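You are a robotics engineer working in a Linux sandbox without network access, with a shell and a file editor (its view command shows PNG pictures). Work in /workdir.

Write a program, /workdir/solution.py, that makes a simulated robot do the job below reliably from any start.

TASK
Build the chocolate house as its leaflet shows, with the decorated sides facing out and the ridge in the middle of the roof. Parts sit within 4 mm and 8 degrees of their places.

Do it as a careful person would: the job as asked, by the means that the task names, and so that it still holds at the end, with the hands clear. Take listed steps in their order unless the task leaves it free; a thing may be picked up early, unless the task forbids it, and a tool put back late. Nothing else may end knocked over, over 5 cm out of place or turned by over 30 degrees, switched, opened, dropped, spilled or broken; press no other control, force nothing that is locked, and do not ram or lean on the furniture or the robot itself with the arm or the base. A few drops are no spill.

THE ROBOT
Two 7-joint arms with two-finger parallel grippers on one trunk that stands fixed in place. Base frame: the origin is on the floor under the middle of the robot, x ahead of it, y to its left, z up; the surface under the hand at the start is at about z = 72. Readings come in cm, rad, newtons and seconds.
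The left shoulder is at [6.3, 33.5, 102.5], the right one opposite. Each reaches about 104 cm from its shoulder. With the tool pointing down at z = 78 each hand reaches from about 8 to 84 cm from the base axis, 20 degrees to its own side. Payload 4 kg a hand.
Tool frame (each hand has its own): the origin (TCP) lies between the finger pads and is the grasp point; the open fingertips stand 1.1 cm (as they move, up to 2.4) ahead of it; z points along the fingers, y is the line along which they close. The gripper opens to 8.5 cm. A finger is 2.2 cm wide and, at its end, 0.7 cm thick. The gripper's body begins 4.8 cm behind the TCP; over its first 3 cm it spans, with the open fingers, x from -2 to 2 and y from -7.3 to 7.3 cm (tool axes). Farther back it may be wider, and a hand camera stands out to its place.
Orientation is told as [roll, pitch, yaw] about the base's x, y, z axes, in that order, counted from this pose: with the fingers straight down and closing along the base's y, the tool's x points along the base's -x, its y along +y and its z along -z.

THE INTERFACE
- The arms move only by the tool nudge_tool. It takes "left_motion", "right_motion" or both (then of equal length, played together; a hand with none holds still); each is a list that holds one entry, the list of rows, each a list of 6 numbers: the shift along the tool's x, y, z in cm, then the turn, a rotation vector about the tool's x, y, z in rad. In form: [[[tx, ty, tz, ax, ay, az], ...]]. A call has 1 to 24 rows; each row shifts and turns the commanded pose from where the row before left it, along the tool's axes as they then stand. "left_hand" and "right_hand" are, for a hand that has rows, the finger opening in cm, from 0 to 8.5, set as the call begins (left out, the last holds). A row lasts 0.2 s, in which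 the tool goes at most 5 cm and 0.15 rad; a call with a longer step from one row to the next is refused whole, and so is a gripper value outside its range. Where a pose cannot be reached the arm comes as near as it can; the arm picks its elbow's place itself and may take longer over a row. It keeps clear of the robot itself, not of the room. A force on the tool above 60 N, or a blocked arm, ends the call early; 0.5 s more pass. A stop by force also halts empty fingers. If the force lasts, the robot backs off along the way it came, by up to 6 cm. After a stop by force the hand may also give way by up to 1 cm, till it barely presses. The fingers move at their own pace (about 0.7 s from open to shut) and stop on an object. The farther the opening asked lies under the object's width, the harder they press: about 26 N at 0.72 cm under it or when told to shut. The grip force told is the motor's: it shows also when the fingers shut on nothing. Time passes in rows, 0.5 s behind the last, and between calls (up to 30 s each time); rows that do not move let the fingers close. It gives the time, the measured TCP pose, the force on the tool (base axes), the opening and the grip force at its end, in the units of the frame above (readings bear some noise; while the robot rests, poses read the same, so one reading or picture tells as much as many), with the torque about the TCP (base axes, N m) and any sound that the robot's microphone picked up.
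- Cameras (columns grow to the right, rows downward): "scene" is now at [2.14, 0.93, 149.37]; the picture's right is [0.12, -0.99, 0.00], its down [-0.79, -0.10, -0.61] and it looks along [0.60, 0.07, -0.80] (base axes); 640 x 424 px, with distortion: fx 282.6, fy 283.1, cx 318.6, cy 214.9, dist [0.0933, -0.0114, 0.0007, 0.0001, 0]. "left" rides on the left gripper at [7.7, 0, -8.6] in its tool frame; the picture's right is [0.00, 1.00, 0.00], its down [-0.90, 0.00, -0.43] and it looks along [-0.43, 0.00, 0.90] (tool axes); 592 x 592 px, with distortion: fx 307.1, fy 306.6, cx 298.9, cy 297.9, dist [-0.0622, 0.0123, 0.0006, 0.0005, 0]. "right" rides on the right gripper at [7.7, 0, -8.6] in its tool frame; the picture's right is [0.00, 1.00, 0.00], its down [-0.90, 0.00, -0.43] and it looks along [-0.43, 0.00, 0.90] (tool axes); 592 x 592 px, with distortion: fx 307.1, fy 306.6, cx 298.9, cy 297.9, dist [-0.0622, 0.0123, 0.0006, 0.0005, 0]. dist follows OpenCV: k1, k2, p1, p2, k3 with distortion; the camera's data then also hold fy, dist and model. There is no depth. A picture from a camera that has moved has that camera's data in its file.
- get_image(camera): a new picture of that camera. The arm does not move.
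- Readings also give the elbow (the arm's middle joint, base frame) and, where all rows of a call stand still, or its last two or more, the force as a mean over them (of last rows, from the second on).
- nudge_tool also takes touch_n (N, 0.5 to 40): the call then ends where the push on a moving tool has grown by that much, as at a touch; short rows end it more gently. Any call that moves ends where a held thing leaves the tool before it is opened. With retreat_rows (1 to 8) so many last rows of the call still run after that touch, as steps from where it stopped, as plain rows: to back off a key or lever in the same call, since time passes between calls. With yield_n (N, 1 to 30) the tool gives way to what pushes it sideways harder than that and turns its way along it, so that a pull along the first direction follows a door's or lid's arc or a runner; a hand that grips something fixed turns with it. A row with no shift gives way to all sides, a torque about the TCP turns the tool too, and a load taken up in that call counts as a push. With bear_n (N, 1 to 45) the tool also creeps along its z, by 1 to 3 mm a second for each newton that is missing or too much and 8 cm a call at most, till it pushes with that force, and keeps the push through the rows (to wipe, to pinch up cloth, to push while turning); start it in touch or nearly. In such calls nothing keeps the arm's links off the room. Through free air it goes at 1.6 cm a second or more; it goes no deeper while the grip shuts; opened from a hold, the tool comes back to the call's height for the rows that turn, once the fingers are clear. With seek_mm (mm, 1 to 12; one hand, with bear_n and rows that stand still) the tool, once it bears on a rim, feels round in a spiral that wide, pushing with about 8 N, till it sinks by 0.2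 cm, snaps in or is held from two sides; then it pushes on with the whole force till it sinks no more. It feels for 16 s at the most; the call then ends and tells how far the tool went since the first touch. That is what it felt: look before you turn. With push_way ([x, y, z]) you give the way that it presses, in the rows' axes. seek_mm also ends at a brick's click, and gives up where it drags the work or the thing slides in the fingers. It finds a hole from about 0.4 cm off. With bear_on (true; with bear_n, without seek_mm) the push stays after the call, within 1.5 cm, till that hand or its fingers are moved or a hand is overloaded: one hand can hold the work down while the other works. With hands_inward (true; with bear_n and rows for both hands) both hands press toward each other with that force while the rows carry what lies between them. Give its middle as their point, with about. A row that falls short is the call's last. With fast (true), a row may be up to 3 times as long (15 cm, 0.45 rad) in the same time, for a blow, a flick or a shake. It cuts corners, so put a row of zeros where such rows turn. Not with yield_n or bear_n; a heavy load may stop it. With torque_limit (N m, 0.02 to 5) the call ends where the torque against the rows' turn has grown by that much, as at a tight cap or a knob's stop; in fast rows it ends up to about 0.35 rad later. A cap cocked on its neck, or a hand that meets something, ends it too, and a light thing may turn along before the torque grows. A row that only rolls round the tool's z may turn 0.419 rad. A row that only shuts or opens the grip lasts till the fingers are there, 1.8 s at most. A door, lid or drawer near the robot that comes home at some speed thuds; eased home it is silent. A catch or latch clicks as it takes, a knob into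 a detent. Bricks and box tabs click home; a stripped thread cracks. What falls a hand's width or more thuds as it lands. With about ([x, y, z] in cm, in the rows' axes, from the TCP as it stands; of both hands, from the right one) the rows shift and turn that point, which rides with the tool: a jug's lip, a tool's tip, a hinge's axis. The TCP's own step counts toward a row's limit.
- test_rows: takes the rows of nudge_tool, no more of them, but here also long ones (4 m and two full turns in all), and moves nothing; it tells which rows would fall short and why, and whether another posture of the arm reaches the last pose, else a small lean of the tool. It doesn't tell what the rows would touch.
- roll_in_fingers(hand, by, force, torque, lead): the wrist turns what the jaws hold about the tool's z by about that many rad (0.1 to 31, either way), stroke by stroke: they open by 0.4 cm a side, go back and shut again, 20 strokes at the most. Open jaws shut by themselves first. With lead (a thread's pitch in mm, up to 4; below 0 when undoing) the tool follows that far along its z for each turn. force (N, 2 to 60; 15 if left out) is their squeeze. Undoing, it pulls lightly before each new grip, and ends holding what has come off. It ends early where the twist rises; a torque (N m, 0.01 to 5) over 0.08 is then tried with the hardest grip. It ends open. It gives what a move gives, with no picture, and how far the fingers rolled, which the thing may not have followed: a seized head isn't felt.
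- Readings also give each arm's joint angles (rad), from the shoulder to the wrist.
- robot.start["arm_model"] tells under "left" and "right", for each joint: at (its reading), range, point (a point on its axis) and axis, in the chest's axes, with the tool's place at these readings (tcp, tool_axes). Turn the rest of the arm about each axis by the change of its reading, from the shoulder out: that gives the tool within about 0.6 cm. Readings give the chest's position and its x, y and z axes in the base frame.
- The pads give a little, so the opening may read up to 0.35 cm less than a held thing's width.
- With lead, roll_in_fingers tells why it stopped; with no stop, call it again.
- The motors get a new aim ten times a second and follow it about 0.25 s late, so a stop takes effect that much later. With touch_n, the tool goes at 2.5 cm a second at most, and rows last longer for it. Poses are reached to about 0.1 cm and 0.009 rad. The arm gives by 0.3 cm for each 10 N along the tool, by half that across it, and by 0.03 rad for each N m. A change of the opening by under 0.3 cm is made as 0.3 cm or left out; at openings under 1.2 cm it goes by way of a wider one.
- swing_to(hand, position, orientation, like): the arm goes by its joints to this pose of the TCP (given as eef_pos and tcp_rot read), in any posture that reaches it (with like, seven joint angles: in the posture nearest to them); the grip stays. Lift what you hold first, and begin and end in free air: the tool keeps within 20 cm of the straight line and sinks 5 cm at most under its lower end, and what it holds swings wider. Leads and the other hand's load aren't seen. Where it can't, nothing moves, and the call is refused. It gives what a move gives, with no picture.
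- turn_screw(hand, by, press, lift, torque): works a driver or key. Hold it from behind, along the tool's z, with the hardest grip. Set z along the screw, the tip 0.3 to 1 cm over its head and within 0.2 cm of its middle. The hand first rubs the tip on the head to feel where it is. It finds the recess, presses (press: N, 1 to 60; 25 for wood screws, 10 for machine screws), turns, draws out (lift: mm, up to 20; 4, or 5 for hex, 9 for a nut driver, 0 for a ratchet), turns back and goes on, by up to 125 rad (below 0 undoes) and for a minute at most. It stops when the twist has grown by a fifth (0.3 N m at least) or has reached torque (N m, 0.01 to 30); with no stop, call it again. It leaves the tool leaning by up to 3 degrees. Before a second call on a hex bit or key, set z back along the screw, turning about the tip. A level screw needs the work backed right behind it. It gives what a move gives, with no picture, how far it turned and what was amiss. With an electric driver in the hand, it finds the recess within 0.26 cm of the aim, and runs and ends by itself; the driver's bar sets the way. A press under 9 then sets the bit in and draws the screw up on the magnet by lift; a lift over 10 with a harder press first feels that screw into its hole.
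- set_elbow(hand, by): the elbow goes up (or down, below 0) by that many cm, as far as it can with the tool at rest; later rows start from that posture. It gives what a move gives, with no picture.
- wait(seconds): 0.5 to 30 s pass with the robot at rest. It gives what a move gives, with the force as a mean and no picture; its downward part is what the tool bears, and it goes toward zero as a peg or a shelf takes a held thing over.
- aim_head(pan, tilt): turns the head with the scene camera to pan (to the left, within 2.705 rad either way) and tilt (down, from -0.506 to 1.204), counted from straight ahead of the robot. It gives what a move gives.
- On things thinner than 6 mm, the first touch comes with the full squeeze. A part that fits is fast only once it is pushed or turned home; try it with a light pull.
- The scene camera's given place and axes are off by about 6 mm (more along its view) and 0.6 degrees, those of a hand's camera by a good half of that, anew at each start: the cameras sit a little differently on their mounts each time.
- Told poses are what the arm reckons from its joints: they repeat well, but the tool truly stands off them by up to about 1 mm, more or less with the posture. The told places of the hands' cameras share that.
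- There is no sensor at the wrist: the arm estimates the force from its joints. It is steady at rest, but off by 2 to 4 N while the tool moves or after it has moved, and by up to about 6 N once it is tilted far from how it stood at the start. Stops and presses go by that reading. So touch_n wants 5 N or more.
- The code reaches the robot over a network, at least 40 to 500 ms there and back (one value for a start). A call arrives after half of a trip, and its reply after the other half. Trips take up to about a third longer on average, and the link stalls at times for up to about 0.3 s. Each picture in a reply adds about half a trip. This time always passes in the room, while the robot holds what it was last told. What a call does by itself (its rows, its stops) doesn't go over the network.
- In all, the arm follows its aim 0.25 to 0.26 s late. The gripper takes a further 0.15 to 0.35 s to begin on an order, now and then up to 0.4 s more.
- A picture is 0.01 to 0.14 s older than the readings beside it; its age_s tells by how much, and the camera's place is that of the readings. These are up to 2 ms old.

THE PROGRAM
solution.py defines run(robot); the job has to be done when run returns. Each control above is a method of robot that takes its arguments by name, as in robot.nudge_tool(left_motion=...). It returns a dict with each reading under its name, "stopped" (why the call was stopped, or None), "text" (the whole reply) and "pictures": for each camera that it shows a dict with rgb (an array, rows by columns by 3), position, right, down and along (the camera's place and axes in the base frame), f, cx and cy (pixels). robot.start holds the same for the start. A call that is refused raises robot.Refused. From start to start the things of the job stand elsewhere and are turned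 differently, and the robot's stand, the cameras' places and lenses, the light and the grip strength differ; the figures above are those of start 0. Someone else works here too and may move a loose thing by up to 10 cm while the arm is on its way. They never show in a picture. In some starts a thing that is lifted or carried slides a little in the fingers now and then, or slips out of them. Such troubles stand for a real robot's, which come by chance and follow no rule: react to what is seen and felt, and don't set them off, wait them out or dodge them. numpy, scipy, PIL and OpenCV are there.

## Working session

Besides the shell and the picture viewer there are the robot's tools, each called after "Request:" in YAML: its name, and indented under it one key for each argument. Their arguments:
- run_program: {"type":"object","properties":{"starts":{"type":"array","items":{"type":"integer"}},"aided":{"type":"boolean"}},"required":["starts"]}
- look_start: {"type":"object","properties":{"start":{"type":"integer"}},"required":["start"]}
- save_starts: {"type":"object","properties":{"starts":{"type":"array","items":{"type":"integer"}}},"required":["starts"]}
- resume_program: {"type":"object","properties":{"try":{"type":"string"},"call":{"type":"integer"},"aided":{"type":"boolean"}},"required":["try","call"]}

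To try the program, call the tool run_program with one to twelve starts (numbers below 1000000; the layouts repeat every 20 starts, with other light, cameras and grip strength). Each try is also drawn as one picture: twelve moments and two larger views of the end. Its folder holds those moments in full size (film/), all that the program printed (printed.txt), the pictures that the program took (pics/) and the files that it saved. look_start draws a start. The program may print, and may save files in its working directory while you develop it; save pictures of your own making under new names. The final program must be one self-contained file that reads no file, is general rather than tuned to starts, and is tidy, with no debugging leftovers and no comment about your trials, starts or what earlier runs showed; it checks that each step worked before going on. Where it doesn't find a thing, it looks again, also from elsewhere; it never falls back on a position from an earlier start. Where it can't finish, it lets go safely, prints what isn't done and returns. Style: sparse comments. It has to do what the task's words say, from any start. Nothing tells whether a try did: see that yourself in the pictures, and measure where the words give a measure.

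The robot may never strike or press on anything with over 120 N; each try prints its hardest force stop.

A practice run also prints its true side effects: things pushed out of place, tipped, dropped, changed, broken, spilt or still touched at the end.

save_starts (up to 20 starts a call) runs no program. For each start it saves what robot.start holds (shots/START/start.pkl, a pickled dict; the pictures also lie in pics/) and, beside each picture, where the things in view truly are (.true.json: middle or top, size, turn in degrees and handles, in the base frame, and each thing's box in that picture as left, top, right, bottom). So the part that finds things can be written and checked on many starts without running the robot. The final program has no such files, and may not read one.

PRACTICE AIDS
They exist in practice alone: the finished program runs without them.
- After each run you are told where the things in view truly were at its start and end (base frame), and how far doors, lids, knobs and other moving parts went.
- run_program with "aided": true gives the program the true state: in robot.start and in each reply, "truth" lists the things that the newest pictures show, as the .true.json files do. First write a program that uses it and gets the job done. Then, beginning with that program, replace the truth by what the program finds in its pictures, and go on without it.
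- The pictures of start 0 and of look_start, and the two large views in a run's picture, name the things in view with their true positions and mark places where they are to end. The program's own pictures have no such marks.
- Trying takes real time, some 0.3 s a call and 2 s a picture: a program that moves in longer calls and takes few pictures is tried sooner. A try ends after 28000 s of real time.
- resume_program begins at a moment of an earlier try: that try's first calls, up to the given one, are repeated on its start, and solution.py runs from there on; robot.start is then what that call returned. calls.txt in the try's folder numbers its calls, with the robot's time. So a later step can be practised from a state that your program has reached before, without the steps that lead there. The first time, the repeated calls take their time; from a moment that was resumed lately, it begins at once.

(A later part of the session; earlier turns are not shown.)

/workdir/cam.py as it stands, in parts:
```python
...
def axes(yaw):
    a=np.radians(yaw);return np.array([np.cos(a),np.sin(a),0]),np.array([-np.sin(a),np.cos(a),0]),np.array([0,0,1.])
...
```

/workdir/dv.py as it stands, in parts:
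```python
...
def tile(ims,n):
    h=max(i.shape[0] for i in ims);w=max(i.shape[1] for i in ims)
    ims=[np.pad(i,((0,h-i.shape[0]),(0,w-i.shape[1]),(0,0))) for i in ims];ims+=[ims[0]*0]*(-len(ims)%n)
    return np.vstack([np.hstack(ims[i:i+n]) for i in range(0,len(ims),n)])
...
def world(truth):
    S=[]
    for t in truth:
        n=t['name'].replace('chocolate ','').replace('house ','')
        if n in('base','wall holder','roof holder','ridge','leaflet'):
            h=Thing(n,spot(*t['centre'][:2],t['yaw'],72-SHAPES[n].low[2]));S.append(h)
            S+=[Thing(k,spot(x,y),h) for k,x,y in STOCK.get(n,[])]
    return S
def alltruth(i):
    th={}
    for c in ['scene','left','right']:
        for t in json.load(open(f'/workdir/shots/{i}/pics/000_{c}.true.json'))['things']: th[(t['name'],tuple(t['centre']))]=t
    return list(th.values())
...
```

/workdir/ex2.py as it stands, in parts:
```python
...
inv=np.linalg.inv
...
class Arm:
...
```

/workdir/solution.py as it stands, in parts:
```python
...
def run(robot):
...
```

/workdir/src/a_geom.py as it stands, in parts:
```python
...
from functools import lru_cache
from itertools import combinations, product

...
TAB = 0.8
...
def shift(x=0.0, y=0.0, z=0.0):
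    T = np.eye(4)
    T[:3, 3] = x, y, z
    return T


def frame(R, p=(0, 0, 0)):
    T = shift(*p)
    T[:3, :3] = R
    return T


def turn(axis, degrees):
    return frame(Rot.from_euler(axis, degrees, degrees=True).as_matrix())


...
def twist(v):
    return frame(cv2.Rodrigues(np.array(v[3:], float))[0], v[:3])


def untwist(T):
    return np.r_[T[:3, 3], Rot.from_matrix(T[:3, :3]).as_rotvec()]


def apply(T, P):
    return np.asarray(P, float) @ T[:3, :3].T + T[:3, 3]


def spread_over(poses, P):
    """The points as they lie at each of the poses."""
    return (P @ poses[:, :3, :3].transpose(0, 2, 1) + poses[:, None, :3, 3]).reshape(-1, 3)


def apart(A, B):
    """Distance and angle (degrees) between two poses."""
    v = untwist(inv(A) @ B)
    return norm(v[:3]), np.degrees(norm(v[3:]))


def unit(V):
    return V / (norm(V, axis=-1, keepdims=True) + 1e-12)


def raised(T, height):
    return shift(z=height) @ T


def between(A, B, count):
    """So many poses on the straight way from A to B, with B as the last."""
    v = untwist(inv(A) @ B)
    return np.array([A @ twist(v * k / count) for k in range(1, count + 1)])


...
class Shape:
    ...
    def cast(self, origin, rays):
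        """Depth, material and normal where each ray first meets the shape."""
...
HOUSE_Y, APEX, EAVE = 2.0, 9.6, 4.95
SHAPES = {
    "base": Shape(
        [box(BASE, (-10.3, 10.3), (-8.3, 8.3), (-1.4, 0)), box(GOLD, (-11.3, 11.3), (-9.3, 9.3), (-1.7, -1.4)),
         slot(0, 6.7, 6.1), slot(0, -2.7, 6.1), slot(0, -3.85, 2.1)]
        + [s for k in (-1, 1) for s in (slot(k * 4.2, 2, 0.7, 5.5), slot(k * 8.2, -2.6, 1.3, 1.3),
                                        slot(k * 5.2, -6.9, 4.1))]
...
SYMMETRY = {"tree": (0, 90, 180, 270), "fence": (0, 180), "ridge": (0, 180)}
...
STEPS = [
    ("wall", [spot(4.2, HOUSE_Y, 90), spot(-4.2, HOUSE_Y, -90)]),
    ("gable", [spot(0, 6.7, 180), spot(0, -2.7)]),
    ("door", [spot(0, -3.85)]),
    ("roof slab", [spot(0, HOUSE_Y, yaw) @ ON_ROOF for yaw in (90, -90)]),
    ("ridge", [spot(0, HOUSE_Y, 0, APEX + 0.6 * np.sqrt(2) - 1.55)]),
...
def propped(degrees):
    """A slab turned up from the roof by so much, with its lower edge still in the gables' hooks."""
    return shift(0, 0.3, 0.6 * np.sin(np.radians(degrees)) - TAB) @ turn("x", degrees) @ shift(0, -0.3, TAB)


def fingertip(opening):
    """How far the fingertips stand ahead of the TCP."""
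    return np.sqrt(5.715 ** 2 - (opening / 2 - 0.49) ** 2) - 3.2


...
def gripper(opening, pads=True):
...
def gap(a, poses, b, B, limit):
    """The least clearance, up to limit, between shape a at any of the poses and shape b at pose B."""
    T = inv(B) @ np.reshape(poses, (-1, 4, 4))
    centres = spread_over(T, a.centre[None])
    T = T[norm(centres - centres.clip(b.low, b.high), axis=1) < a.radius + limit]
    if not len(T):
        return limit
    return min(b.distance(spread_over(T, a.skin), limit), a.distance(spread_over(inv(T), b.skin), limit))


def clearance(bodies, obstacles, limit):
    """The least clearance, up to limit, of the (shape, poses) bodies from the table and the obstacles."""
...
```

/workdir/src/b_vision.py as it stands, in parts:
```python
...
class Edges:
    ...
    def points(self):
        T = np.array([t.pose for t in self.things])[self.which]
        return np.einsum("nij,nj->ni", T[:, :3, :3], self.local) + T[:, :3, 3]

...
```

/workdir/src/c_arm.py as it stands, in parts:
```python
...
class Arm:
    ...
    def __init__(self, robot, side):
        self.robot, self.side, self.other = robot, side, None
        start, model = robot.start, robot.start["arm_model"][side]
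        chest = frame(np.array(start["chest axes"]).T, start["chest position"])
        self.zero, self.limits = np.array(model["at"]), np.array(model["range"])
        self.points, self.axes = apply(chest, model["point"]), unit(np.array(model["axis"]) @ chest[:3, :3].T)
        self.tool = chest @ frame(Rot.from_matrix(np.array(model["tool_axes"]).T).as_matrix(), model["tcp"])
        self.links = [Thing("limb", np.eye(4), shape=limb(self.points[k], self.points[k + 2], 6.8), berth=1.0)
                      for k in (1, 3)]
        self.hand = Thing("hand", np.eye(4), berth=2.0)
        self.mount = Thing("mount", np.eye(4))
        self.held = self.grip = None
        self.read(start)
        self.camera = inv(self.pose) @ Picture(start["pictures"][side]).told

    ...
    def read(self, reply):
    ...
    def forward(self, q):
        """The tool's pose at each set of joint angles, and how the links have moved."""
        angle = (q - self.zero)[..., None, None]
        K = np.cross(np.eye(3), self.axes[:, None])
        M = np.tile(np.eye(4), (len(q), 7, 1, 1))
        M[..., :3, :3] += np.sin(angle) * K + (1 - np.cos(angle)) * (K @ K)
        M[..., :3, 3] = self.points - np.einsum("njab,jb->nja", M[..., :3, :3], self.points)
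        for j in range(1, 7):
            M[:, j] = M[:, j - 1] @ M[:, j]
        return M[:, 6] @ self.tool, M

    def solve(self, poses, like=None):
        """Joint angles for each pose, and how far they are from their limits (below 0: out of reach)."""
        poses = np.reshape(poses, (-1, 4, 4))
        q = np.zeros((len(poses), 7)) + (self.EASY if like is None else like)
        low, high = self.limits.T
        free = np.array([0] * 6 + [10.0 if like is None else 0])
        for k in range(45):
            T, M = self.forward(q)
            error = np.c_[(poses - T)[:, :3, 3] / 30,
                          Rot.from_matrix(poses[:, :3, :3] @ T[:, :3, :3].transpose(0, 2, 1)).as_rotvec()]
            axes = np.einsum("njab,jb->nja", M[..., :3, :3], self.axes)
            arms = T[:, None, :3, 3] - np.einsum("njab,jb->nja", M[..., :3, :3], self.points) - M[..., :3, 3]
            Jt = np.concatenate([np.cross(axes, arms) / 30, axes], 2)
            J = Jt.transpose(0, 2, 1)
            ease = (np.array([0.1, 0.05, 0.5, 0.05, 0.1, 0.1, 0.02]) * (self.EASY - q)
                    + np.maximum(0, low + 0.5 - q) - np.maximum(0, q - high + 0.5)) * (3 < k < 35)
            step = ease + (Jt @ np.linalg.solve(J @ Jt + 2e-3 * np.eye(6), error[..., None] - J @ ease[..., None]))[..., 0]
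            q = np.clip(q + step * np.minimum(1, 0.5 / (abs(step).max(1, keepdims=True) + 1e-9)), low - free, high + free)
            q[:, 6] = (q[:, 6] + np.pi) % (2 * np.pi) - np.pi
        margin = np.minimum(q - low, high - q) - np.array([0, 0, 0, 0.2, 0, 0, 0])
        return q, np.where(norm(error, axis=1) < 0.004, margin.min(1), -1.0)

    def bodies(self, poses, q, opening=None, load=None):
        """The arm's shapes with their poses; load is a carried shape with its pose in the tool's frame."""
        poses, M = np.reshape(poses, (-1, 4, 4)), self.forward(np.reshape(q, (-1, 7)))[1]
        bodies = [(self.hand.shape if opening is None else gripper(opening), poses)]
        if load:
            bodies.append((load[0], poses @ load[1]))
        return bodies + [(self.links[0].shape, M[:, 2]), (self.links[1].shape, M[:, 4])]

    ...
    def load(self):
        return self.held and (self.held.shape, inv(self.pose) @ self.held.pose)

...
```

```bash
cd /workdir && cat > src/d_plan.py <<'E'

# ---------------------------------------------------------------- planning

class Grip:
    """The tool's pose on a part, the width it closes to, and the shift that frees the fingers."""

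    def __init__(self, tip, ahead, closing, width, away):
        self.pose = frame(np.array([np.cross(closing, ahead), closing, ahead]).T, tip - fingertip(width) * ahead)
        self.width, self.opening = width, round(min(8.5, width + 1.4), 1)
        self.away = shift(*(away @ self.pose[:3, :3]))
        self.cost = 0.0


X, Y, Z = np.eye(3)
# For each part: the axis along which the fingers close, the width there, and the middle of what they press on.
PINCHES = {
    "wall": [(Y, 0.6, (0, 0, 2.0)), (Z, 5.7, (0, 0, 2.05))],
    "gable": [(Y, 0.6, (0, 0, 4.0)), (X, 6.0, (0, 0, -0.4))],
    "door": [(X, 2.8, (0, 0, 2.1))],
    "roof slab": [(Y, 0.6, (0, 0, 2.0)), (Z, 6.9, (0, 0, 2.65))],
    "ridge": [(X, 2.2, (0, 0, 4.0)), (Y, 2.2, (0, 0, 4.0))],
    "tree": [(X, 3.6, (0, 0, 0.8)), (Y, 3.6, (0, 0, 0.8))],
    "fence": [(X, 6.2, (0, 0, 1.3))],
}


def pad_contact(shape, grip):
    """The area with which the weaker pad lies on the part."""
    tip = fingertip(grip.width)
    pad = np.array(list(product(np.arange(-1, 1.05, 0.1), [0], tip - np.arange(0.1, 3.3, 0.1))))
    areas = []
    for side in (-1, 1):
        P = apply(grip.pose, pad + side * (grip.width / 2 - 0.15) * Y)
        inside = np.maximum.reduceat(P @ shape.planes[:, :3].T + shape.planes[:, 3], shape.starts, axis=1).min(1) < 0
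        areas.append(0.01 * inside.sum() * (inside[pad[:, 2] > tip - 1.6].any()))
    return min(areas)


@lru_cache(maxsize=None)
def grips(name):
    shape, found = SHAPES[name], []
    for closing, width, middle in PINCHES[name]:
        first = -Z if closing is not Z else Y
        for degrees in range(-180, 180, 15):
            ahead = Rot.from_rotvec(np.radians(degrees) * closing).apply(first)
            across = np.cross(closing, ahead)
            if width < 1:
                outline = middle - ahead * (20 - shape.cast(middle - 20 * ahead, ahead[None])[0][0])
                away = 4.0 * Z + abs(ahead[0]) * Z if abs(degrees) <= 45 else -4.5 * ahead
                tips = [outline + 3.0 * ahead] * (abs(degrees) <= 105)
            else:
                away = -3.5 * ahead
                tips = [middle + a * ahead + b * across for a in (1.3, 0.9, 0.5, 0.2, -0.2) for b in (0, -0.7, 0.7)]
            for tip in tips:
                pair = [Grip(tip, ahead, side * closing, width, away) for side in (-1, 1)]
                area = pad_contact(shape, pair[0])
                if area > 0.25 and gap(gripper(round(width + 0.3, 1)), pair[0].pose, shape, np.eye(4), 0.1) > 0.05:
                    for grip in pair:
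                        grip.cost = 0.8 / area + 0.3 * abs((tip - middle) @ across) * (width > 1)
                    found += pair
    return found


class Seat:
    """A pose in which a part is to be let go, the pose it then comes to rest in, and the way there."""

    def __init__(self, board, local, rest, name, lead=(0, 0, 0), cost=0.0):
        self.board, self.local, self.rest, self.cost = board, local, rest, cost
        self.depth = 0.0 if name in ("roof slab", "ridge") and board.name == "base" else TAB
        self.lead = np.array(lead)

    @property
    def pose(self):
        return self.board.pose @ self.local

    @property
    def hover(self):
        return raised(self.pose, 1.25 if self.depth else 0.9)

    @property
    def entry(self):
        return shift(*(self.board.pose[:3, :3] @ self.lead)) @ raised(self.hover, 0.3)


def seats(base, name, place):
    if name == "roof slab":
        return [Seat(base, place @ propped(a), place, name, cost=a / 40) for a in (0, 10, 21, 27, 33)]
    lead = 0.6 * unit((place[:3, 3] - HOUSE_Y * Y) * (1, 1, 0))
    return [Seat(base, T, T, name, lead) for T in (place @ turn("z", a) for a in SYMMETRY.get(name, [0]))]


def effort(arm, poses):
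    """Joint angles for the tool's poses, and how awkward each is."""
    q, margin = arm.solve(poses)
    lean = np.degrees(np.arccos(np.clip(-poses[:, 2, 2], -1, 1)))
    return q, np.where(margin > 0.08, (lean / 50) ** 2 + 12 * np.maximum(0, 0.45 - margin) ** 2, np.inf)


def tightness(room):
    return np.inf if room < 0.07 else 4 * max(0.0, 0.7 - room) ** 2


def pick_cost(arm, part, grip, q, obstacles):
    T = part.pose @ grip.pose
    way = np.array([T, *between(T, T @ grip.away, 3), raised(T, 1.5)])
    joints, margin = arm.solve(way[3:], q)
    if margin.min() < 0.03:
        return np.inf
    others = [t for t in obstacles if t is not part]
    return tightness(clearance(arm.bodies(way, q, grip.opening), others, 0.7))


def place_cost(arm, part, in_hand, grip, seat, q, obstacles):
    T = seat.pose @ in_hand
    way = np.array([T, *between(T, T @ grip.away, 3), seat.hover @ in_hand, seat.entry @ in_hand])
    joints, margin = arm.solve(way[[3, 5]], q)
    if margin.min() < 0.03:
        return np.inf
    others = [t for t in obstacles if t is not part]
    return tightness(clearance(arm.bodies(way, q, grip.opening), others, 0.7))


def cheapest(bounds, extra, patience=400):
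    """The index and total of the least bounds[index] + extra(index), asking for as few extras as it can."""
    best, least = None, np.inf
    for flat in np.argsort(bounds, axis=None)[:patience]:
        index = np.unravel_index(flat, bounds.shape)
        if bounds[index] >= least - 0.1:
            break
        total = bounds[index] + extra(*index)
        if total < least:
            best, least = index, total
    return best, least


class Plan:
    """An arm and a grip with which a part goes from where it is to one of the seats."""

    def __init__(self, arm, part, choices, obstacles):
        self.arm, self.part = arm, part
        held = arm.held is part
        options = [arm.grip] if held else grips(part.name)
        G = np.array([inv(part.pose) @ arm.pose] if held else [g.pose for g in options])
        usable = np.ones(len(G), bool)
        for T in [part.pose, choices[0].pose][held:]:
            usable &= (T @ G)[:, 2, 2] < (0.2 if len(choices) < 9 else 2)
        options, G = [g for g, u in zip(options, usable) if u], G[usable]
        self.cost = np.inf
        if not options:
            return
        pick_q, pick = (np.array([arm.joints]), np.zeros(1)) if held else effort(arm, part.pose @ G)
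        put_q, put = zip(*[effort(arm, seat.pose @ G) for seat in choices])
        bounds = np.array(put) + pick + [g.cost for g in options] + np.array([[seat.cost] for seat in choices])

        @lru_cache(maxsize=None)
        def picking(g):
            return 0.0 if held else pick_cost(arm, part, options[g], pick_q[g], obstacles)

        def extra(s, g):
            if picking(g) == np.inf:
                return np.inf
            return picking(g) + place_cost(arm, part, G[g], options[g], choices[s], put_q[s][g], obstacles)

        best, self.cost = cheapest(bounds, extra)
        if best:
            s, g = best
            self.grip, self.seat, self.pick_q, self.put_q = options[g], choices[s], pick_q[g], put_q[s][g]


# Ways out of a tight spot: so far up, and so far back toward the shoulder.
LIFTS = [(0, 0), (2.5, 0), (5, 0), (3, 3), (8, 0), (7, 4), (11, 0), (11, 4), (4, 8), (15, 0), (9, 9), (15, 7),
         (20, 5), (13, 14), (24, 14)]


def exits(arm, T, q, obstacles, berth, opening=None, lifts=LIFTS):
    """Poses in free air that the tool gets to in a straight line from T."""
    back = unit((arm.points[1] - T[:3, 3]) * (1, 1, 0))
    ends = np.array([shift(*(b * back + u * Z)) @ T for u, b in lifts])
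    needed = min(0.4, clearance(arm.bodies(T, q, opening, arm.load), obstacles, 0.5) - 0.05)
    for end, joints, margin in zip(ends, *arm.solve(ends, q)):
        if margin > 0 and clearance(arm.bodies(end, joints, opening, arm.load), obstacles, berth) >= berth:
            way = between(T, end, int(apart(T, end)[0]) + 1)
            if clearance(arm.bodies(way, [q, joints], opening, arm.load), obstacles, 0.5) >= needed:
                yield end, joints


def sweep(arm, start, q0, end, q1):
    """The tool's poses, and the joint angles, on the way by the joints from one posture to another."""
    count = int(max(apart(start, end)[0] / 1.9, apart(start, end)[1] / 3.8, abs(q1 - q0).max() / 0.065)) + 1
    share = np.arange(count + 1)[:, None] / count
    q = q0 + share * (q1 - q0)
    T = arm.forward(q)[0]
    a, b = untwist(inv(T[0]) @ start), untwist(inv(T[-1]) @ end)
    return np.array([t @ twist(a + s * (b - a)) for t, s in zip(T, share)]), q


def route(arm, goal, q, obstacles, opening=None):
    """A clear way through free air from near the tool to near the goal, and the posture at its end."""
    berth = 1.5 if arm.held else 2.5
    outs = list(islice(exits(arm, arm.pose, arm.joints, obstacles, berth), 6))
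    ins = list(islice(exits(arm, goal, q, obstacles, berth, opening), 6))
    pairs = sorted(product(outs, ins), key=lambda p: apart(arm.pose, p[0][0])[0] + apart(goal, p[1][0])[0])
    parked = arm.forward(arm.PARKED[None])[0][0], arm.PARKED
    for via in ([], [parked]):
        for out, into in pairs:
            stops = [out, *via, into]
            poses, joints = (np.concatenate(a) for a in zip(*[sweep(arm, *a, *b) for a, b in zip(stops, stops[1:])]))
            if clearance(arm.bodies(poses, joints, opening, arm.load), obstacles, berth) >= berth - 0.3:
                return np.array([*poses[:-1:2], poses[-1]]), into[1]
    return None


def viewpoints(arm, target, distances, elevations):
    """Poses of the tool from which its camera sees the target beside the fingers, the easiest first."""
    poses = np.array([shift(*target) @ turn("z", azimuth) @ turn("y", -90 - elevation) @ turn("z", roll)
                      @ shift(z=-distance) @ turn("x", -12) @ inv(arm.camera)
                      for azimuth, elevation, distance, roll in product(
                          range(0, 360, 20), elevations, distances, range(0, 360, 90))])
    q, cost = effort(arm, poses)
    return [(poses[k], q[k], cost[k]) for k in np.argsort(cost) if cost[k] < np.inf]
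E
sed -i 's/from itertools import combinations, product/from itertools import islice, product/' src/a_geom.py
cat > t2.py <<'E'
from dv import *
import sys
class R: pass
for n in PINCHES:
    t=time.time();g=grips(n);print(n,len(g),round(min(x.cost for x in g),2),round(time.time()-t,2),end='; ')
print()
def desc(T):
    return '%3.0f'%np.degrees(np.arccos(-T[2,2]))
for i in map(int,sys.argv[1:]):
    r=R();r.start=pickle.load(open(f'/workdir/shots/{i}/start.pkl','rb'))
    arms=[Arm(r,s) for s in('left','right')]
    W=world(alltruth(i));base=[t for t in W if t.name=='base'][0];out=[];t0=time.time()
    for name,places in STEPS:
        parts=[t for t in W if t.name==name];places=list(places)
        while parts:
            P={(a,b):min((Plan(arm,p,seats(base,name,pl),W) for arm in arms),key=lambda p:p.cost) for a,p in enumerate(parts) for b,pl in enumerate(places)}
            k=min(P,key=lambda k:min(P[k].cost,60)+(min(P[1-k[0],1-k[1]].cost,50) if len(parts)>1 else 0));p=P[k]
            if p.cost<np.inf: out.append('%s:%s%.1f(%s%s)'%(name[-4:],p.arm.side[0],p.cost,desc(p.part.pose@p.grip.pose),desc(p.seat.pose@p.grip.pose))+('p%d'%(p.seat.cost*40) if name=='roof slab' else ''))
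            else: out.append(name[-4:]+':XXXX')
            part=parts.pop(k[0]);part.parent=base;part.local=places.pop(k[1])
    print(i,base.pose[:2,3],'%.0fs'%(time.time()-t0),' '.join(out),flush=True)
E
(python3 t2.py 0 1 2 3 4 > /tmp/o1 &  python3 t2.py 9 14 15 16 5 > /tmp/o2; wait); cat /tmp/o1 /tmp/o2
```

```text
wall 670 0.13 0.26; gable 60 0.12 0.34; door 676 0.4 0.22; roof slab 478 0.13 0.23; ridge 874 0.24 0.58; tree 1440 0.38 0.89; fence 676 0.48 0.32; 
0 [65.6  6.2] 49s wall:l0.1(  0  0) wall:r0.3( 15 15) able:r1.0( 30 30) able:r0.3(  0  0) door:l1.9( 15 15) slab:l0.9(  0 35)p10 slab:l1.0(  0 12)p33 idge:l0.2(  0  0) tree:l1.0( 15 15) tree:l1.0( 15 15) ence:l0.6(  0  0) ence:l0.6(  0  0)
1 [49.7  3.3] 41s wall:l0.1(  0  0) wall:l0.3( 15 15) able:r0.2(  0  0) able:r0.2(  0  0) door:r1.9( 15 15) slab:l0.9(  0 35)p10 slab:l0.9(  0 18)p27 idge:r0.2(  0  0) tree:r1.0( 15 15) tree:r1.0( 15 15) ence:l1.1(  0  0) ence:l1.1( 15 15)
2 [49.   3.7] 51s wall:l0.1(  0  0) wall:l0.3( 15 15) able:r0.2(  0  0) able:r0.2(  0  0) door:r1.9( 15 15) slab:l0.9(  0 24)p21 slab:l0.9(  0 18)p27 idge:l0.2(  0  0) tree:r1.0( 15 15) tree:r1.0( 15 15) ence:l0.9( 15 15) ence:r1.0( 15 15)
3 [48.9 -4.9] 44s wall:l0.3( 15 15) wall:r0.3( 15 15) able:r0.2(  0  0) able:r0.2(  0  0) door:r2.0( 15 15) slab:r0.9(  0 35)p10 slab:l0.9(  0 18)p27 idge:l0.2(  0  0) tree:r1.1(  0  0) tree:r1.0( 15 15) ence:r0.6(  0  0) ence:r0.6(  0  0)
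4 [61.6  3.1] 55s wall:r0.1(  0  0) wall:r0.3( 15 15) able:r0.2(  0  0) able:r1.4( 30 30) door:r1.9( 15 15) slab:l0.9(  0 35)p10 slab:l0.9(  0 18)p27 idge:l0.2(  0  0) tree:l1.5(  0  0) tree:l1.0( 15 15) ence:l0.6(  0  0) ence:r0.9( 15 15)
wall 670 0.13 0.26; gable 60 0.12 0.34; door 676 0.4 0.21; roof slab 478 0.13 0.23; ridge 874 0.24 0.58; tree 1440 0.38 0.89; fence 676 0.48 0.32; 
9 [46.1  6.9] 43s wall:l0.1(  0  0) wall:l0.6( 15 15) able:r0.2(  0  0) able:l0.2(  0  0) door:r1.9( 15 15) slab:l1.0(  0 35)p10 slab:l0.9(  0 18)p27 idge:r0.2(  0  0) tree:r1.1(  0  0) tree:r1.0( 15 15) ence:l1.0( 15 15) ence:r1.1( 15 15)
14 [58.4 -5.9] 65s door:l0.5(  0  0) slab:l1.0(  0 12)p33 slab:l0.9(  0 18)p27 idge:l0.2(  0  0) tree:l1.0( 15 15) tree:r1.0( 15 15) ence:l0.6(  0  0) ence:r1.2(  0  0)
15 [62.5 -4.3] 68s wall:r0.1(  0nan) wall:r0.3( 15 15) able:r0.2(  0nan) able:XXXX door:r1.9( 15 15) slab:l0.9(  0 35)p10 slab:l1.0(  0 12)p33 idge:l0.2(  0nan) tree:r1.4(  0nan) tree:l1.0( 15 15) ence:l0.6(  0nan) ence:r0.9( 15 15)
16 [ 54.  -13.7] 66s wall:r0.4( 15 15) wall:r0.3( 15 15) able:r0.2(  0  0) able:r0.2(  0  0) door:r1.9( 15 15) slab:r0.9(  0 35)p10 slab:l0.9(  0 18)p27 idge:l0.2(nan  0) tree:l1.0( 15 15) tree:r1.0( 15 15) ence:l0.6(  0  0) ence:r0.6(  0  0)
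5 [58.9  0.9] 54s wall:l0.1(  0  0) wall:r0.3( 15 15) able:r0.2(  0  0) able:r0.2(  0  0) door:r1.9( 15 15) slab:l0.9(  0 35)p10 slab:l0.9(  0 18)p27 idge:l0.2(  0  0) tree:r1.0( 15 15) tree:l1.0( 15 15) ence:l0.6(  0  0) ence:l0.6(  0  0)/workdir/t2.py:8: RuntimeWarning: invalid value encountered in arccos
  return '%3.0f'%np.degrees(np.arccos(-T[2,2]))
```

```bash
cd /workdir && python3 - <<'E'
s=open('src/d_plan.py').read()
s=s.replace('''    q, margin = arm.solve(poses)
    lean = np.degrees(np.arccos(np.clip(-poses[:, 2, 2], -1, 1)))
    return q, np.where(margin > 0.08, (lean / 50) ** 2 + 12 * np.maximum(0, 0.45 - margin) ** 2, np.inf)
''','''    q, margin = arm.solve(poses)
    lean = np.degrees(np.arccos(np.clip(-poses[:, 2, 2], -1, 1)))
    cost = (lean / 50) ** 2 + 12 * np.maximum(0, 0.45 - margin) ** 2 + 3 * np.maximum(0, q[:, 0] - 0.6) ** 2
    return q, np.where(margin > 0.05, cost, np.inf)
''')
a=s.index("        held = arm.held is part\n");b=s.index("        bounds = np.array(put)")
s=s[:a]+'''        held = arm.held is part
        options = [arm.grip] if held else grips(part.name)
        G = np.array([inv(part.pose) @ arm.pose] if held else [g.pose for g in options])
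        _, first, alike = np.unique(G[:, :3, :3].round(3).reshape(-1, 9) + 0.0, True, True, axis=0)

        def efforts(T):
            return [a[alike.ravel()] for a in effort(arm, T @ G[first])]

        pick_q, pick = efforts(part.pose) if not held else ([arm.joints], 0.0)
        put_q, put = zip(*[efforts(seat.pose) for seat in choices])
'''+s[b:]
s=s.replace('''    q, margin = arm.solve(poses)
    lean = np.degrees(np.arccos(np.clip(-poses[:, 2, 2], -1, 1)))
''','''    lean = np.degrees(np.arccos(np.clip(-poses[:, 2, 2], -1, 1)))
    q, margin = np.zeros((len(poses), 7)), np.zeros(len(poses))
    if (lean < 100).any():
        q[lean < 100], margin[lean < 100] = arm.solve(poses[lean < 100])
''')
open('src/d_plan.py','w').write(s)
E
cat > t3.py <<'E'
from dv import *
class R: pass
i=15
r=R();r.start=pickle.load(open(f'/workdir/shots/{i}/start.pkl','rb'))
arm=Arm(r,'right');W=world(alltruth(i));base=[t for t in W if t.name=='base'][0]
for p in [t for t in W if t.name=='gable']:
    print(p.pose[:3,3])
    G=np.array([g.pose for g in grips('gable') if g.width<1])
    for nm,T in [('pick',p.pose)]+[('put',base.pose@pl) for pl in STEPS[1][1]]:
        q,m=arm.solve(T@G);print(nm,m)
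import cProfile
W=world(alltruth(0));base=[t for t in W if t.name=='base'][0];arm=Arm(r,'left')
p=[t for t in W if t.name=='tree'][0];grips('tree')
cProfile.run("Plan(arm,p,seats(base,'tree',STEPS[5][1][0]),W)",sort='cumtime')
E
python3 t3.py | head -40
```

```text
[ 73.3  -29.14  73.6 ]
pick [-1.   -1.   -1.   -1.   -1.   -1.   -1.   -1.    0.09  0.09  0.36  0.35  0.48  0.48  0.53  0.53  0.54  0.53  0.47  0.47  0.32  0.32 -0.01 -0.01 -1.   -1.   -1.   -1.   -1.
 -1.  ]
put [-1.   -1.   -1.   -1.   -1.   -1.   -1.   -1.   -1.   -1.   -1.   -1.   -1.   -1.    0.44  0.61  0.65  1.04  0.    0.72  0.51  0.49  0.37  0.39  0.01  0.38 -1.    0.49 -1.
  0.42]
put [ 0.41  0.03  0.29 -1.    0.18  0.03  0.19  0.16  0.31  0.32  0.54  0.27  0.85 -0.01  0.84  0.36  0.23  0.22 -1.   -1.   -1.   -1.   -1.   -1.   -1.   -1.   -1.   -1.   -1.
 -1.  ]
[ 80.3  -29.02  73.6 ]
pick [-1. -1. -1. -1. -1. -1. -1. -1. -1. -1. -1. -1. -1. -1. -1. -1. -1. -1. -1. -1. -1. -1. -1. -1. -1. -1. -1. -1. -1. -1.]
put [-1.   -1.   -1.   -1.   -1.   -1.   -1.   -1.   -1.   -1.   -1.   -1.   -1.   -1.    0.44  0.61  0.65  1.04  0.    0.72  0.51  0.49  0.37  0.39  0.01  0.38 -1.    0.49 -1.
  0.42]
put [ 0.41  0.03  0.29 -1.    0.18  0.03  0.19  0.16  0.31  0.32  0.54  0.27  0.85 -0.01  0.84  0.36  0.23  0.22 -1.   -1.   -1.   -1.   -1.   -1.   -1.   -1.   -1.   -1.   -1.
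 -1.  ]
         1155494 function calls (1154208 primitive calls) in 1.051 seconds

   Ordered by: cumulative time

   ncalls  tottime  percall  cumtime  percall filename:lineno(function)
        1    0.000    0.000    1.051    1.051 {built-in method builtins.exec}
        1    0.000    0.000    1.051    1.051 <string>:1(<module>)
        1    0.000    0.000    1.051    1.051 d_plan.py:142(__init__)
        1    0.001    0.001    0.918    0.918 d_plan.py:126(cheapest)
       83    0.000    0.000    0.918    0.011 d_plan.py:160(extra)
       63    0.184    0.003    0.867    0.014 c_arm.py:56(solve)
       33    0.001    0.000    0.525    0.016 d_plan.py:116(place_cost)
       25    0.000    0.000    0.393    0.016 d_plan.py:156(picking)
       25    0.001    0.000    0.393    0.016 d_plan.py:106(pick_cost)
     2893    0.091    0.000    0.275    0.000 c_arm.py:45(forward)
     5728    0.091    0.000    0.244    0.000 numeric.py:1556(cross)
       58    0.002    0.000    0.148    0.003 a_geom.py:308(clearance)
     1938    0.014    0.000    0.141    0.000 a_geom.py:298(gap)
    17222    0.039    0.000    0.139    0.000 numeric.py:1482(moveaxis)
        5    0.000    0.000    0.130    0.026 d_plan.py:149(efforts)
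        5    0.000    0.000    0.130    0.026 d_plan.py:92(effort)
     2893    0.042    0.000    0.084    0.000 numeric.py:2373(isclose)
    34444    0.054    0.000    0.084    0.000 numeric.py:1420(normalize_axis_tuple)
      516    0.031    0.000    0.071    0.000 a_geom.py:129(distance)
    22530    0.055    0.000    0.055    0.000 {method 'reduce' of 'numpy.ufunc' objects}
     8563    0.003    0.000    0.054    0.000 einsumfunc.py:1057(einsum)
     8563    0.051    0.000    0.051    0.000 {built-in method numpy._core._multiarray_umath.c_einsum}Traceback (most recent call last):
  File "/workdir/t3.py", line 14, in <module>
    cProfile.run("Plan(arm,p,seats(base,'tree',STEPS[5][1][0]),W)",sort='cumtime')
    ~~~~~~~~~~~~^^^^^^^^^^^^^^^^^^^^^^^^^^^^^^^^^^^^^^^^^^^^^^^^^^^^^^^^^^^^^^^^^^
    return _pyprofile._Utils(Profile).run(statement, filename, sort)
           ~~~~~~~~~~~~~~~~~~~~~~~~~~~~~~^^^^^^^^^^^^^^^^^^^^^^^^^^^
    self._show(prof, filename, sort)
    ~~~~~~~~~~^^^^^^^^^^^^^^^^^^^^^^
    prof.print_stats(sort)
    ~~~~~~~~~~~~~~~~^^^^^^
    pstats.Stats(self).strip_dirs().sort_stats(*sort).print_stats()
    ~~~~~~~~~~~~~~~~~~~~~~~~~~~~~~~~~~~~~~~~~~~~~~~~~~~~~~~~~~~~~^^
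    self.print_line(func)
    ~~~~~~~~~~~~~~~^^^^^^
    print(f8(ct/cc), end=' ', file=self.stream)
    ~~~~~^^^^^^^^^^^^^^^^^^^^^^^^^^^^^^^^^^^^^^
BrokenPipeError: [Errno 32] Broken pipe
```

```bash
cd /workdir && python3 - <<'E'
s=open('src/c_arm.py').read()
s=s.replace('''        K = np.cross(np.eye(3), self.axes[:, None])
        M = np.tile(np.eye(4), (len(q), 7, 1, 1))
        M[..., :3, :3] += np.sin(angle) * K + (1 - np.cos(angle)) * (K @ K)
        M[..., :3, 3] = self.points - np.einsum("njab,jb->nja", M[..., :3, :3], self.points)
''','''        M = np.eye(4) + np.sin(angle) * self.screws + (1 - np.cos(angle)) * (self.screws @ self.screws)
''')
s=s.replace('''        self.tool = chest @''','''        self.screws = np.zeros((7, 4, 4))
        self.screws[:, :3, :3] = np.cross(np.eye(3), self.axes[:, None])
        self.screws[:, :3, 3] = np.cross(self.points, self.axes)
        self.tool = chest @''')
a=s.index("        for k in range(45):");b=s.index("            step = ease")
s=s[:a]+'''        for k in range(40 if like is None else 20):
            T, M = self.forward(q)
            error = np.c_[(poses - T)[:, :3, 3] / 30,
                          Rot.from_matrix(poses[:, :3, :3] @ T[:, :3, :3].transpose(0, 2, 1)).as_rotvec()]
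            moving = M @ self.screws @ inv(M)
            Jt = np.concatenate([(moving @ T[:, None, :, 3:])[..., :3, 0] / 30, moving[..., [2, 0, 1], [1, 2, 0]]], 2)
            J = Jt.transpose(0, 2, 1)
            ease = (np.array([0.1, 0.05, 0.5, 0.05, 0.1, 0.1, 0.02]) * (self.EASY - q)
                    + np.maximum(0, low + 0.5 - q) - np.maximum(0, q - high + 0.5)) * (like is None and 3 < k < 32)
'''+s[b:]
s=s.replace('''            q = np.clip(q + step * np.minimum(1''','''            if like is not None and abs(error).max() < 1e-4:
                break
            q = np.clip(q + step * np.minimum(1''')
s=s.replace("moving = M @ self.screws @ inv(M)","moving = M @ self.screws @ undone(M)")
open('src/c_arm.py','w').write(s)
s=open('src/a_geom.py').read()
s=s.replace('''def spread_over(''','''def undone(poses):
    U = np.zeros_like(poses) + np.eye(4)
    U[..., :3, :3] = poses[..., :3, :3].swapaxes(-1, -2)
    U[..., :3, 3:] = -U[..., :3, :3] @ poses[..., :3, 3:]
    return U


def spread_over(''').replace("spread_over(inv(T), b.skin)","spread_over(undone(T), b.skin)")
open('src/a_geom.py','w').write(s)

s=open('src/d_plan.py').read()
a=s.index("def pick_cost");b=s.index("def cheapest")
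s=s[:a]+'''def squeeze_cost(arm, T, beyond, grip, q, obstacles):
    """What it costs to work at T: the open fingers come or go there, and the tool also passes the poses beyond."""
    way = np.array([T, *between(T, T @ grip.away, 3), *beyond])
    joints, margin = arm.solve(way[[0, 3, -1]], q)
    if margin.min() < 0.03:
        return np.inf
    room = clearance(arm.bodies(way, joints[0], grip.opening), obstacles, 0.7)
    return np.inf if room < 0.07 else 4 * (0.7 - room) ** 2


'''+s[b:]
a=s.index("def tightness");b=s.index("def squeeze_cost");s=s[:a]+s[b:]
a=s.index("        pick_q, pick = efforts");b=s.index("# Ways out")
s=s[:a]+'''        # A plate has play in its slot: leaning it there gives the arm some more reach.
        leans = (0, -4, 4, -7, 7) if part.name in ("gable", "roof slab") and part.parent and not held else (0,)
        starts = [part.pose @ turn("x", lean) for lean in leans]
        pick_q, pick = zip(*[efforts(T) if not held else ([arm.joints], np.zeros(1)) for T in starts])
        put_q, put = zip(*[efforts(seat.pose) for seat in choices])
        pick = np.array(pick) + [g.cost for g in options] + np.abs(leans)[:, None] / 4
        put = np.array(put) + [[seat.cost] for seat in choices]
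        others = [t for t in obstacles if t is not part]

        @lru_cache(maxsize=None)
        def picking(k, g):
            T = starts[k] @ G[g]
            return 0.0 if held else squeeze_cost(arm, T, [raised(T, 1.5)], options[g], pick_q[k][g], others)

        @lru_cache(maxsize=None)
        def putting(s, g):
            seat = choices[s]
            return squeeze_cost(arm, seat.pose @ G[g], [seat.entry @ G[g]], options[g], put_q[s][g], others)

        best, self.cost = cheapest(pick[:, None] + put, lambda k, s, g: picking(k, g) + (
            putting(s, g) if picking(k, g) < np.inf else 0))
        if best:
            k, s, g = best
            self.grip, self.lean, self.seat = options[g], leans[k], choices[s]
            self.pick_q, self.put_q = pick_q[k][g], put_q[s][g]


'''+s[b:]
s=s.replace("def cheapest(bounds, extra, patience=400)","def cheapest(bounds, extra, patience=3000)")
open('src/d_plan.py','w').write(s)
s=open('t2.py').read().replace("np.arccos(-T[2,2])","np.arccos(min(1,-T[2,2]))").replace("if name=='roof slab' else ''))","if name=='roof slab' else '')+('L%d'%p.lean if p.lean else ''))")
open('t2.py','w').write(s)
E
export OMP_NUM_THREADS=1 OPENBLAS_NUM_THREADS=1; (python3 t2.py 0 1 2 3 4 6 7 8 10 11> /tmp/o1 &  python3 t2.py 9 14 15 16 5 12 13 17 18 19 > /tmp/o2; wait); cat /tmp/o1 /tmp/o2
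```

```text
wall 670 0.13 0.27; gable 60 0.12 0.35; door 676 0.4 0.23; roof slab 478 0.13 0.24; ridge 874 0.24 0.58; tree 1440 0.38 0.91; fence 676 0.48 0.31; 
0 [65.6  6.2] 10s wall:l0.3(  0  0) wall:r0.3( 15 15) able:r1.0( 30 30) able:r0.3(  0  0) door:l1.8( 15 15) slab:l0.9(  0 35)p10 slab:l1.0(  0 12)p33 idge:l0.2(  0  0) tree:l1.0( 15 15) tree:l1.0( 15 15) ence:l0.6(  0  0) ence:l0.6(  0  0)
1 [49.7  3.3] 7s wall:l0.6(  0  0) wall:r0.3( 15 15) able:r0.2(  0  0) able:r0.2(  0  0) door:r2.8( 15 15) slab:l0.9(  0 35)p10 slab:l0.9(  0 18)p27 idge:l0.4( 15 15) tree:r1.4( 15 15) tree:l1.8( 30 30) ence:l1.1(  0  0) ence:l1.4( 15 15)
2 [49.   3.7] 9s wall:l0.6(  0  0) wall:r0.4( 15 15) able:r0.2(  0  0) able:r0.2(  0  0) door:r2.5( 15 15) slab:l0.9(  0 24)p21 slab:l0.9(  0 18)p27 idge:l0.7( 15 15) tree:l1.4( 15 15) tree:r1.7( 15 15) ence:l0.9( 15 15) ence:l1.1( 15 15)
3 [48.9 -4.9] 8s wall:r0.7( 15 15) wall:r0.3( 15 15) able:r0.2(  0  0) able:r0.2(  0  0) door:r2.6( 15 15) slab:l0.9(  0 35)p10 slab:l1.0(  0 18)p27 idge:r0.4( 15 15) tree:l1.1( 15 15) tree:r1.4( 15 15) ence:r1.0(  0  0) ence:r1.1(  0  0)
4 [61.6  3.1] 12s wall:r0.1(  0  0) wall:r0.3( 15 15) able:r0.2(  0  0) able:r1.4( 15 15)L4 door:r2.2( 15 15) slab:l0.9(  0 24)p21 slab:l0.9(  0 18)p27 idge:l0.2(  0  0) tree:l1.8(  0  0) tree:l1.0( 15 15) ence:l1.1(  0  0) ence:l0.7(  0  0)
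6 [57.4  2.6] 9s wall:r0.3(  0  0) wall:r0.3( 15 15) able:r0.2(  0  0) able:r0.2(  0  0) door:r2.3( 15 15) slab:l0.9(  0 35)p10 slab:l0.9(  0 18)p27 idge:r0.3(  0  0) tree:l1.2( 15 15) tree:l1.3( 15 15) ence:l0.7(  0  0) ence:l1.2( 15 15)
7 [50.7 -5.8] 8s wall:l0.7( 15 15) wall:r0.3( 15 15) able:r0.2(  0  0) able:r0.2(  0  0) door:r2.2( 15 15) slab:l0.9(  0 35)p10 slab:l1.0(  0 18)p27 idge:l0.5( 15 15) tree:l1.0( 15 15) tree:r1.3( 15 15) ence:l0.7(  0  0) ence:r1.0(  0  0)
8 [58.3 -4.3] 10s wall:r0.2(  0  0) wall:r0.3( 15 15) able:r0.2(  0  0) able:r0.2(  0  0) door:l2.0( 15 15) slab:l0.9(  0 35)p10 slab:l1.0(  0 12)p33 idge:l0.3(  0  0) tree:r1.1( 15 15) tree:l1.0( 15 15) ence:l0.6(  0  0) ence:l0.7(  0  0)
10 [58.9  9.2] 9s wall:r0.2(  0  0) wall:l0.4( 15 15) able:l0.3( 15 15) able:r0.2(  0  0) door:l2.0( 15 15) slab:l0.9(  0 35)p10 slab:l0.9(  0 18)p27 idge:l0.4( 15 15) tree:l1.1( 15 15) tree:l1.0( 15 15) ence:l0.6(  0  0) ence:l0.6(  0  0)
wall 670 0.13 0.28; gable 60 0.12 0.36; door 676 0.4 0.24; roof slab 478 0.13 0.24; ridge 874 0.24 0.59; tree 1440 0.38 0.91; fence 676 0.48 0.31; 
9 [46.1  6.9] 9s wall:l0.8(  0  0) wall:r1.1( 15 15) able:r0.2(  0  0) able:l0.3(  0  0) door:r2.7( 15 15) slab:l1.1(  0 24)p21 slab:l0.9(  0 18)p27 idge:r0.5( 15 15) tree:r1.5( 15 15) tree:l2.1( 30 30) ence:l1.0( 15 15) ence:l1.6( 15 15)
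14 [58.4 -5.9] 12s door:l0.5(  0  0) slab:l1.0(  0 12)p33 slab:l0.9(  0 18)p27 idge:r0.3(  0  0) tree:r1.0( 15 15) tree:l1.0( 15 15) ence:l0.6(  0  0) ence:r1.4(  0  0)
15 [62.5 -4.3] 15s wall:r0.1(  0  0) wall:r0.3( 15 15) able:r0.2(  0  0) able:r2.0(  0  0)L7 door:r1.9( 15 15) slab:l0.9(  0 24)p21 slab:l1.0(  0 12)p33 idge:r0.4( 15 15) tree:r1.2(  0  0) tree:l1.1(  0  0) ence:l0.6(  0  0) ence:r1.2( 15 15)
16 [ 54.  -13.7] 11s wall:r0.4( 15 15) wall:r0.3( 15 15) able:r0.2(  0  0) able:r0.2(  0  0) door:r2.0( 15 15) slab:r0.9(  0 35)p10 slab:l0.9(  0 18)p27 idge:r0.3(  0  0) tree:r1.0( 15 15) tree:l1.1( 15 15) ence:l0.6(  0  0) ence:r0.9(  0  0)
5 [58.9  0.9] 11s wall:r0.3(  0  0) wall:r0.3( 15 15) able:r0.2(  0  0) able:r0.2(  0  0) door:l1.8( 15 15) slab:l0.9(  0 35)p10 slab:l0.9(  0 18)p27 idge:l0.2(  0  0) tree:r1.1( 15 15) tree:l1.0( 15 15) ence:l0.6(  0  0) ence:l0.6(  0  0)
12 [60.2  3.8] 9s wall:r0.3(  0  0) wall:r0.4( 15 15) able:r0.3( 15 15) able:r0.2(  0  0) door:l2.0( 15 15) slab:l0.9(  0 35)p10 slab:l0.9(  0 18)p27 idge:l0.2(  0  0) tree:l1.1( 15 15) tree:l1.0( 15 15) ence:l0.6(  0  0) ence:l0.7(  0  0)
13 [51.5 -3.1] 10s wall:r0.2(  0  0) wall:r0.3( 15 15) able:r0.2(  0  0) able:r0.2(  0  0) door:l2.1( 15 15) slab:l0.9(  0 35)p10 slab:l1.0(  0 18)p27 idge:r0.3(  0  0) tree:l1.0( 15 15) tree:r1.2( 15 15) ence:l0.6(  0  0) ence:r1.0(  0  0)
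17 [50.7 -2.8] 8s wall:r0.5( 15 15) wall:r0.3( 15 15) able:r0.2(  0  0) able:r0.2(  0  0) door:r2.6( 15 15) slab:l0.9(  0 35)p10 slab:l1.0(  0 18)p27 idge:l0.3(  0  0) tree:r1.4( 15 15) tree:l1.7( 15 15) ence:l0.9(  0  0) ence:l1.2( 15 15)
18 [48.8  0.1] 8s wall:l0.8(  0  0) wall:r0.4( 15 15) able:r0.2(  0  0) able:r0.2(  0  0) door:r2.7( 15 15) slab:l0.9(  0 35)p10 slab:l0.9(  0 18)p27 idge:r0.4( 15 15) tree:l1.4( 15 15) tree:r1.6( 15 15) ence:l1.1(  0  0) ence:r1.3(  0  0)
19 [48.2 -8.2] 9s wall:r0.5( 15 15) wall:r0.3( 15 15) able:r0.2(  0  0) able:r0.2(  0  0) door:r2.5( 15 15) slab:l0.9(  0 35)p10 slab:l1.1(  0 18)p27 idge:l0.5( 15 15) tree:l1.1( 15 15) tree:r1.8(  0  0) ence:l1.0(  0  0) ence:r1.1(  0  0)
```

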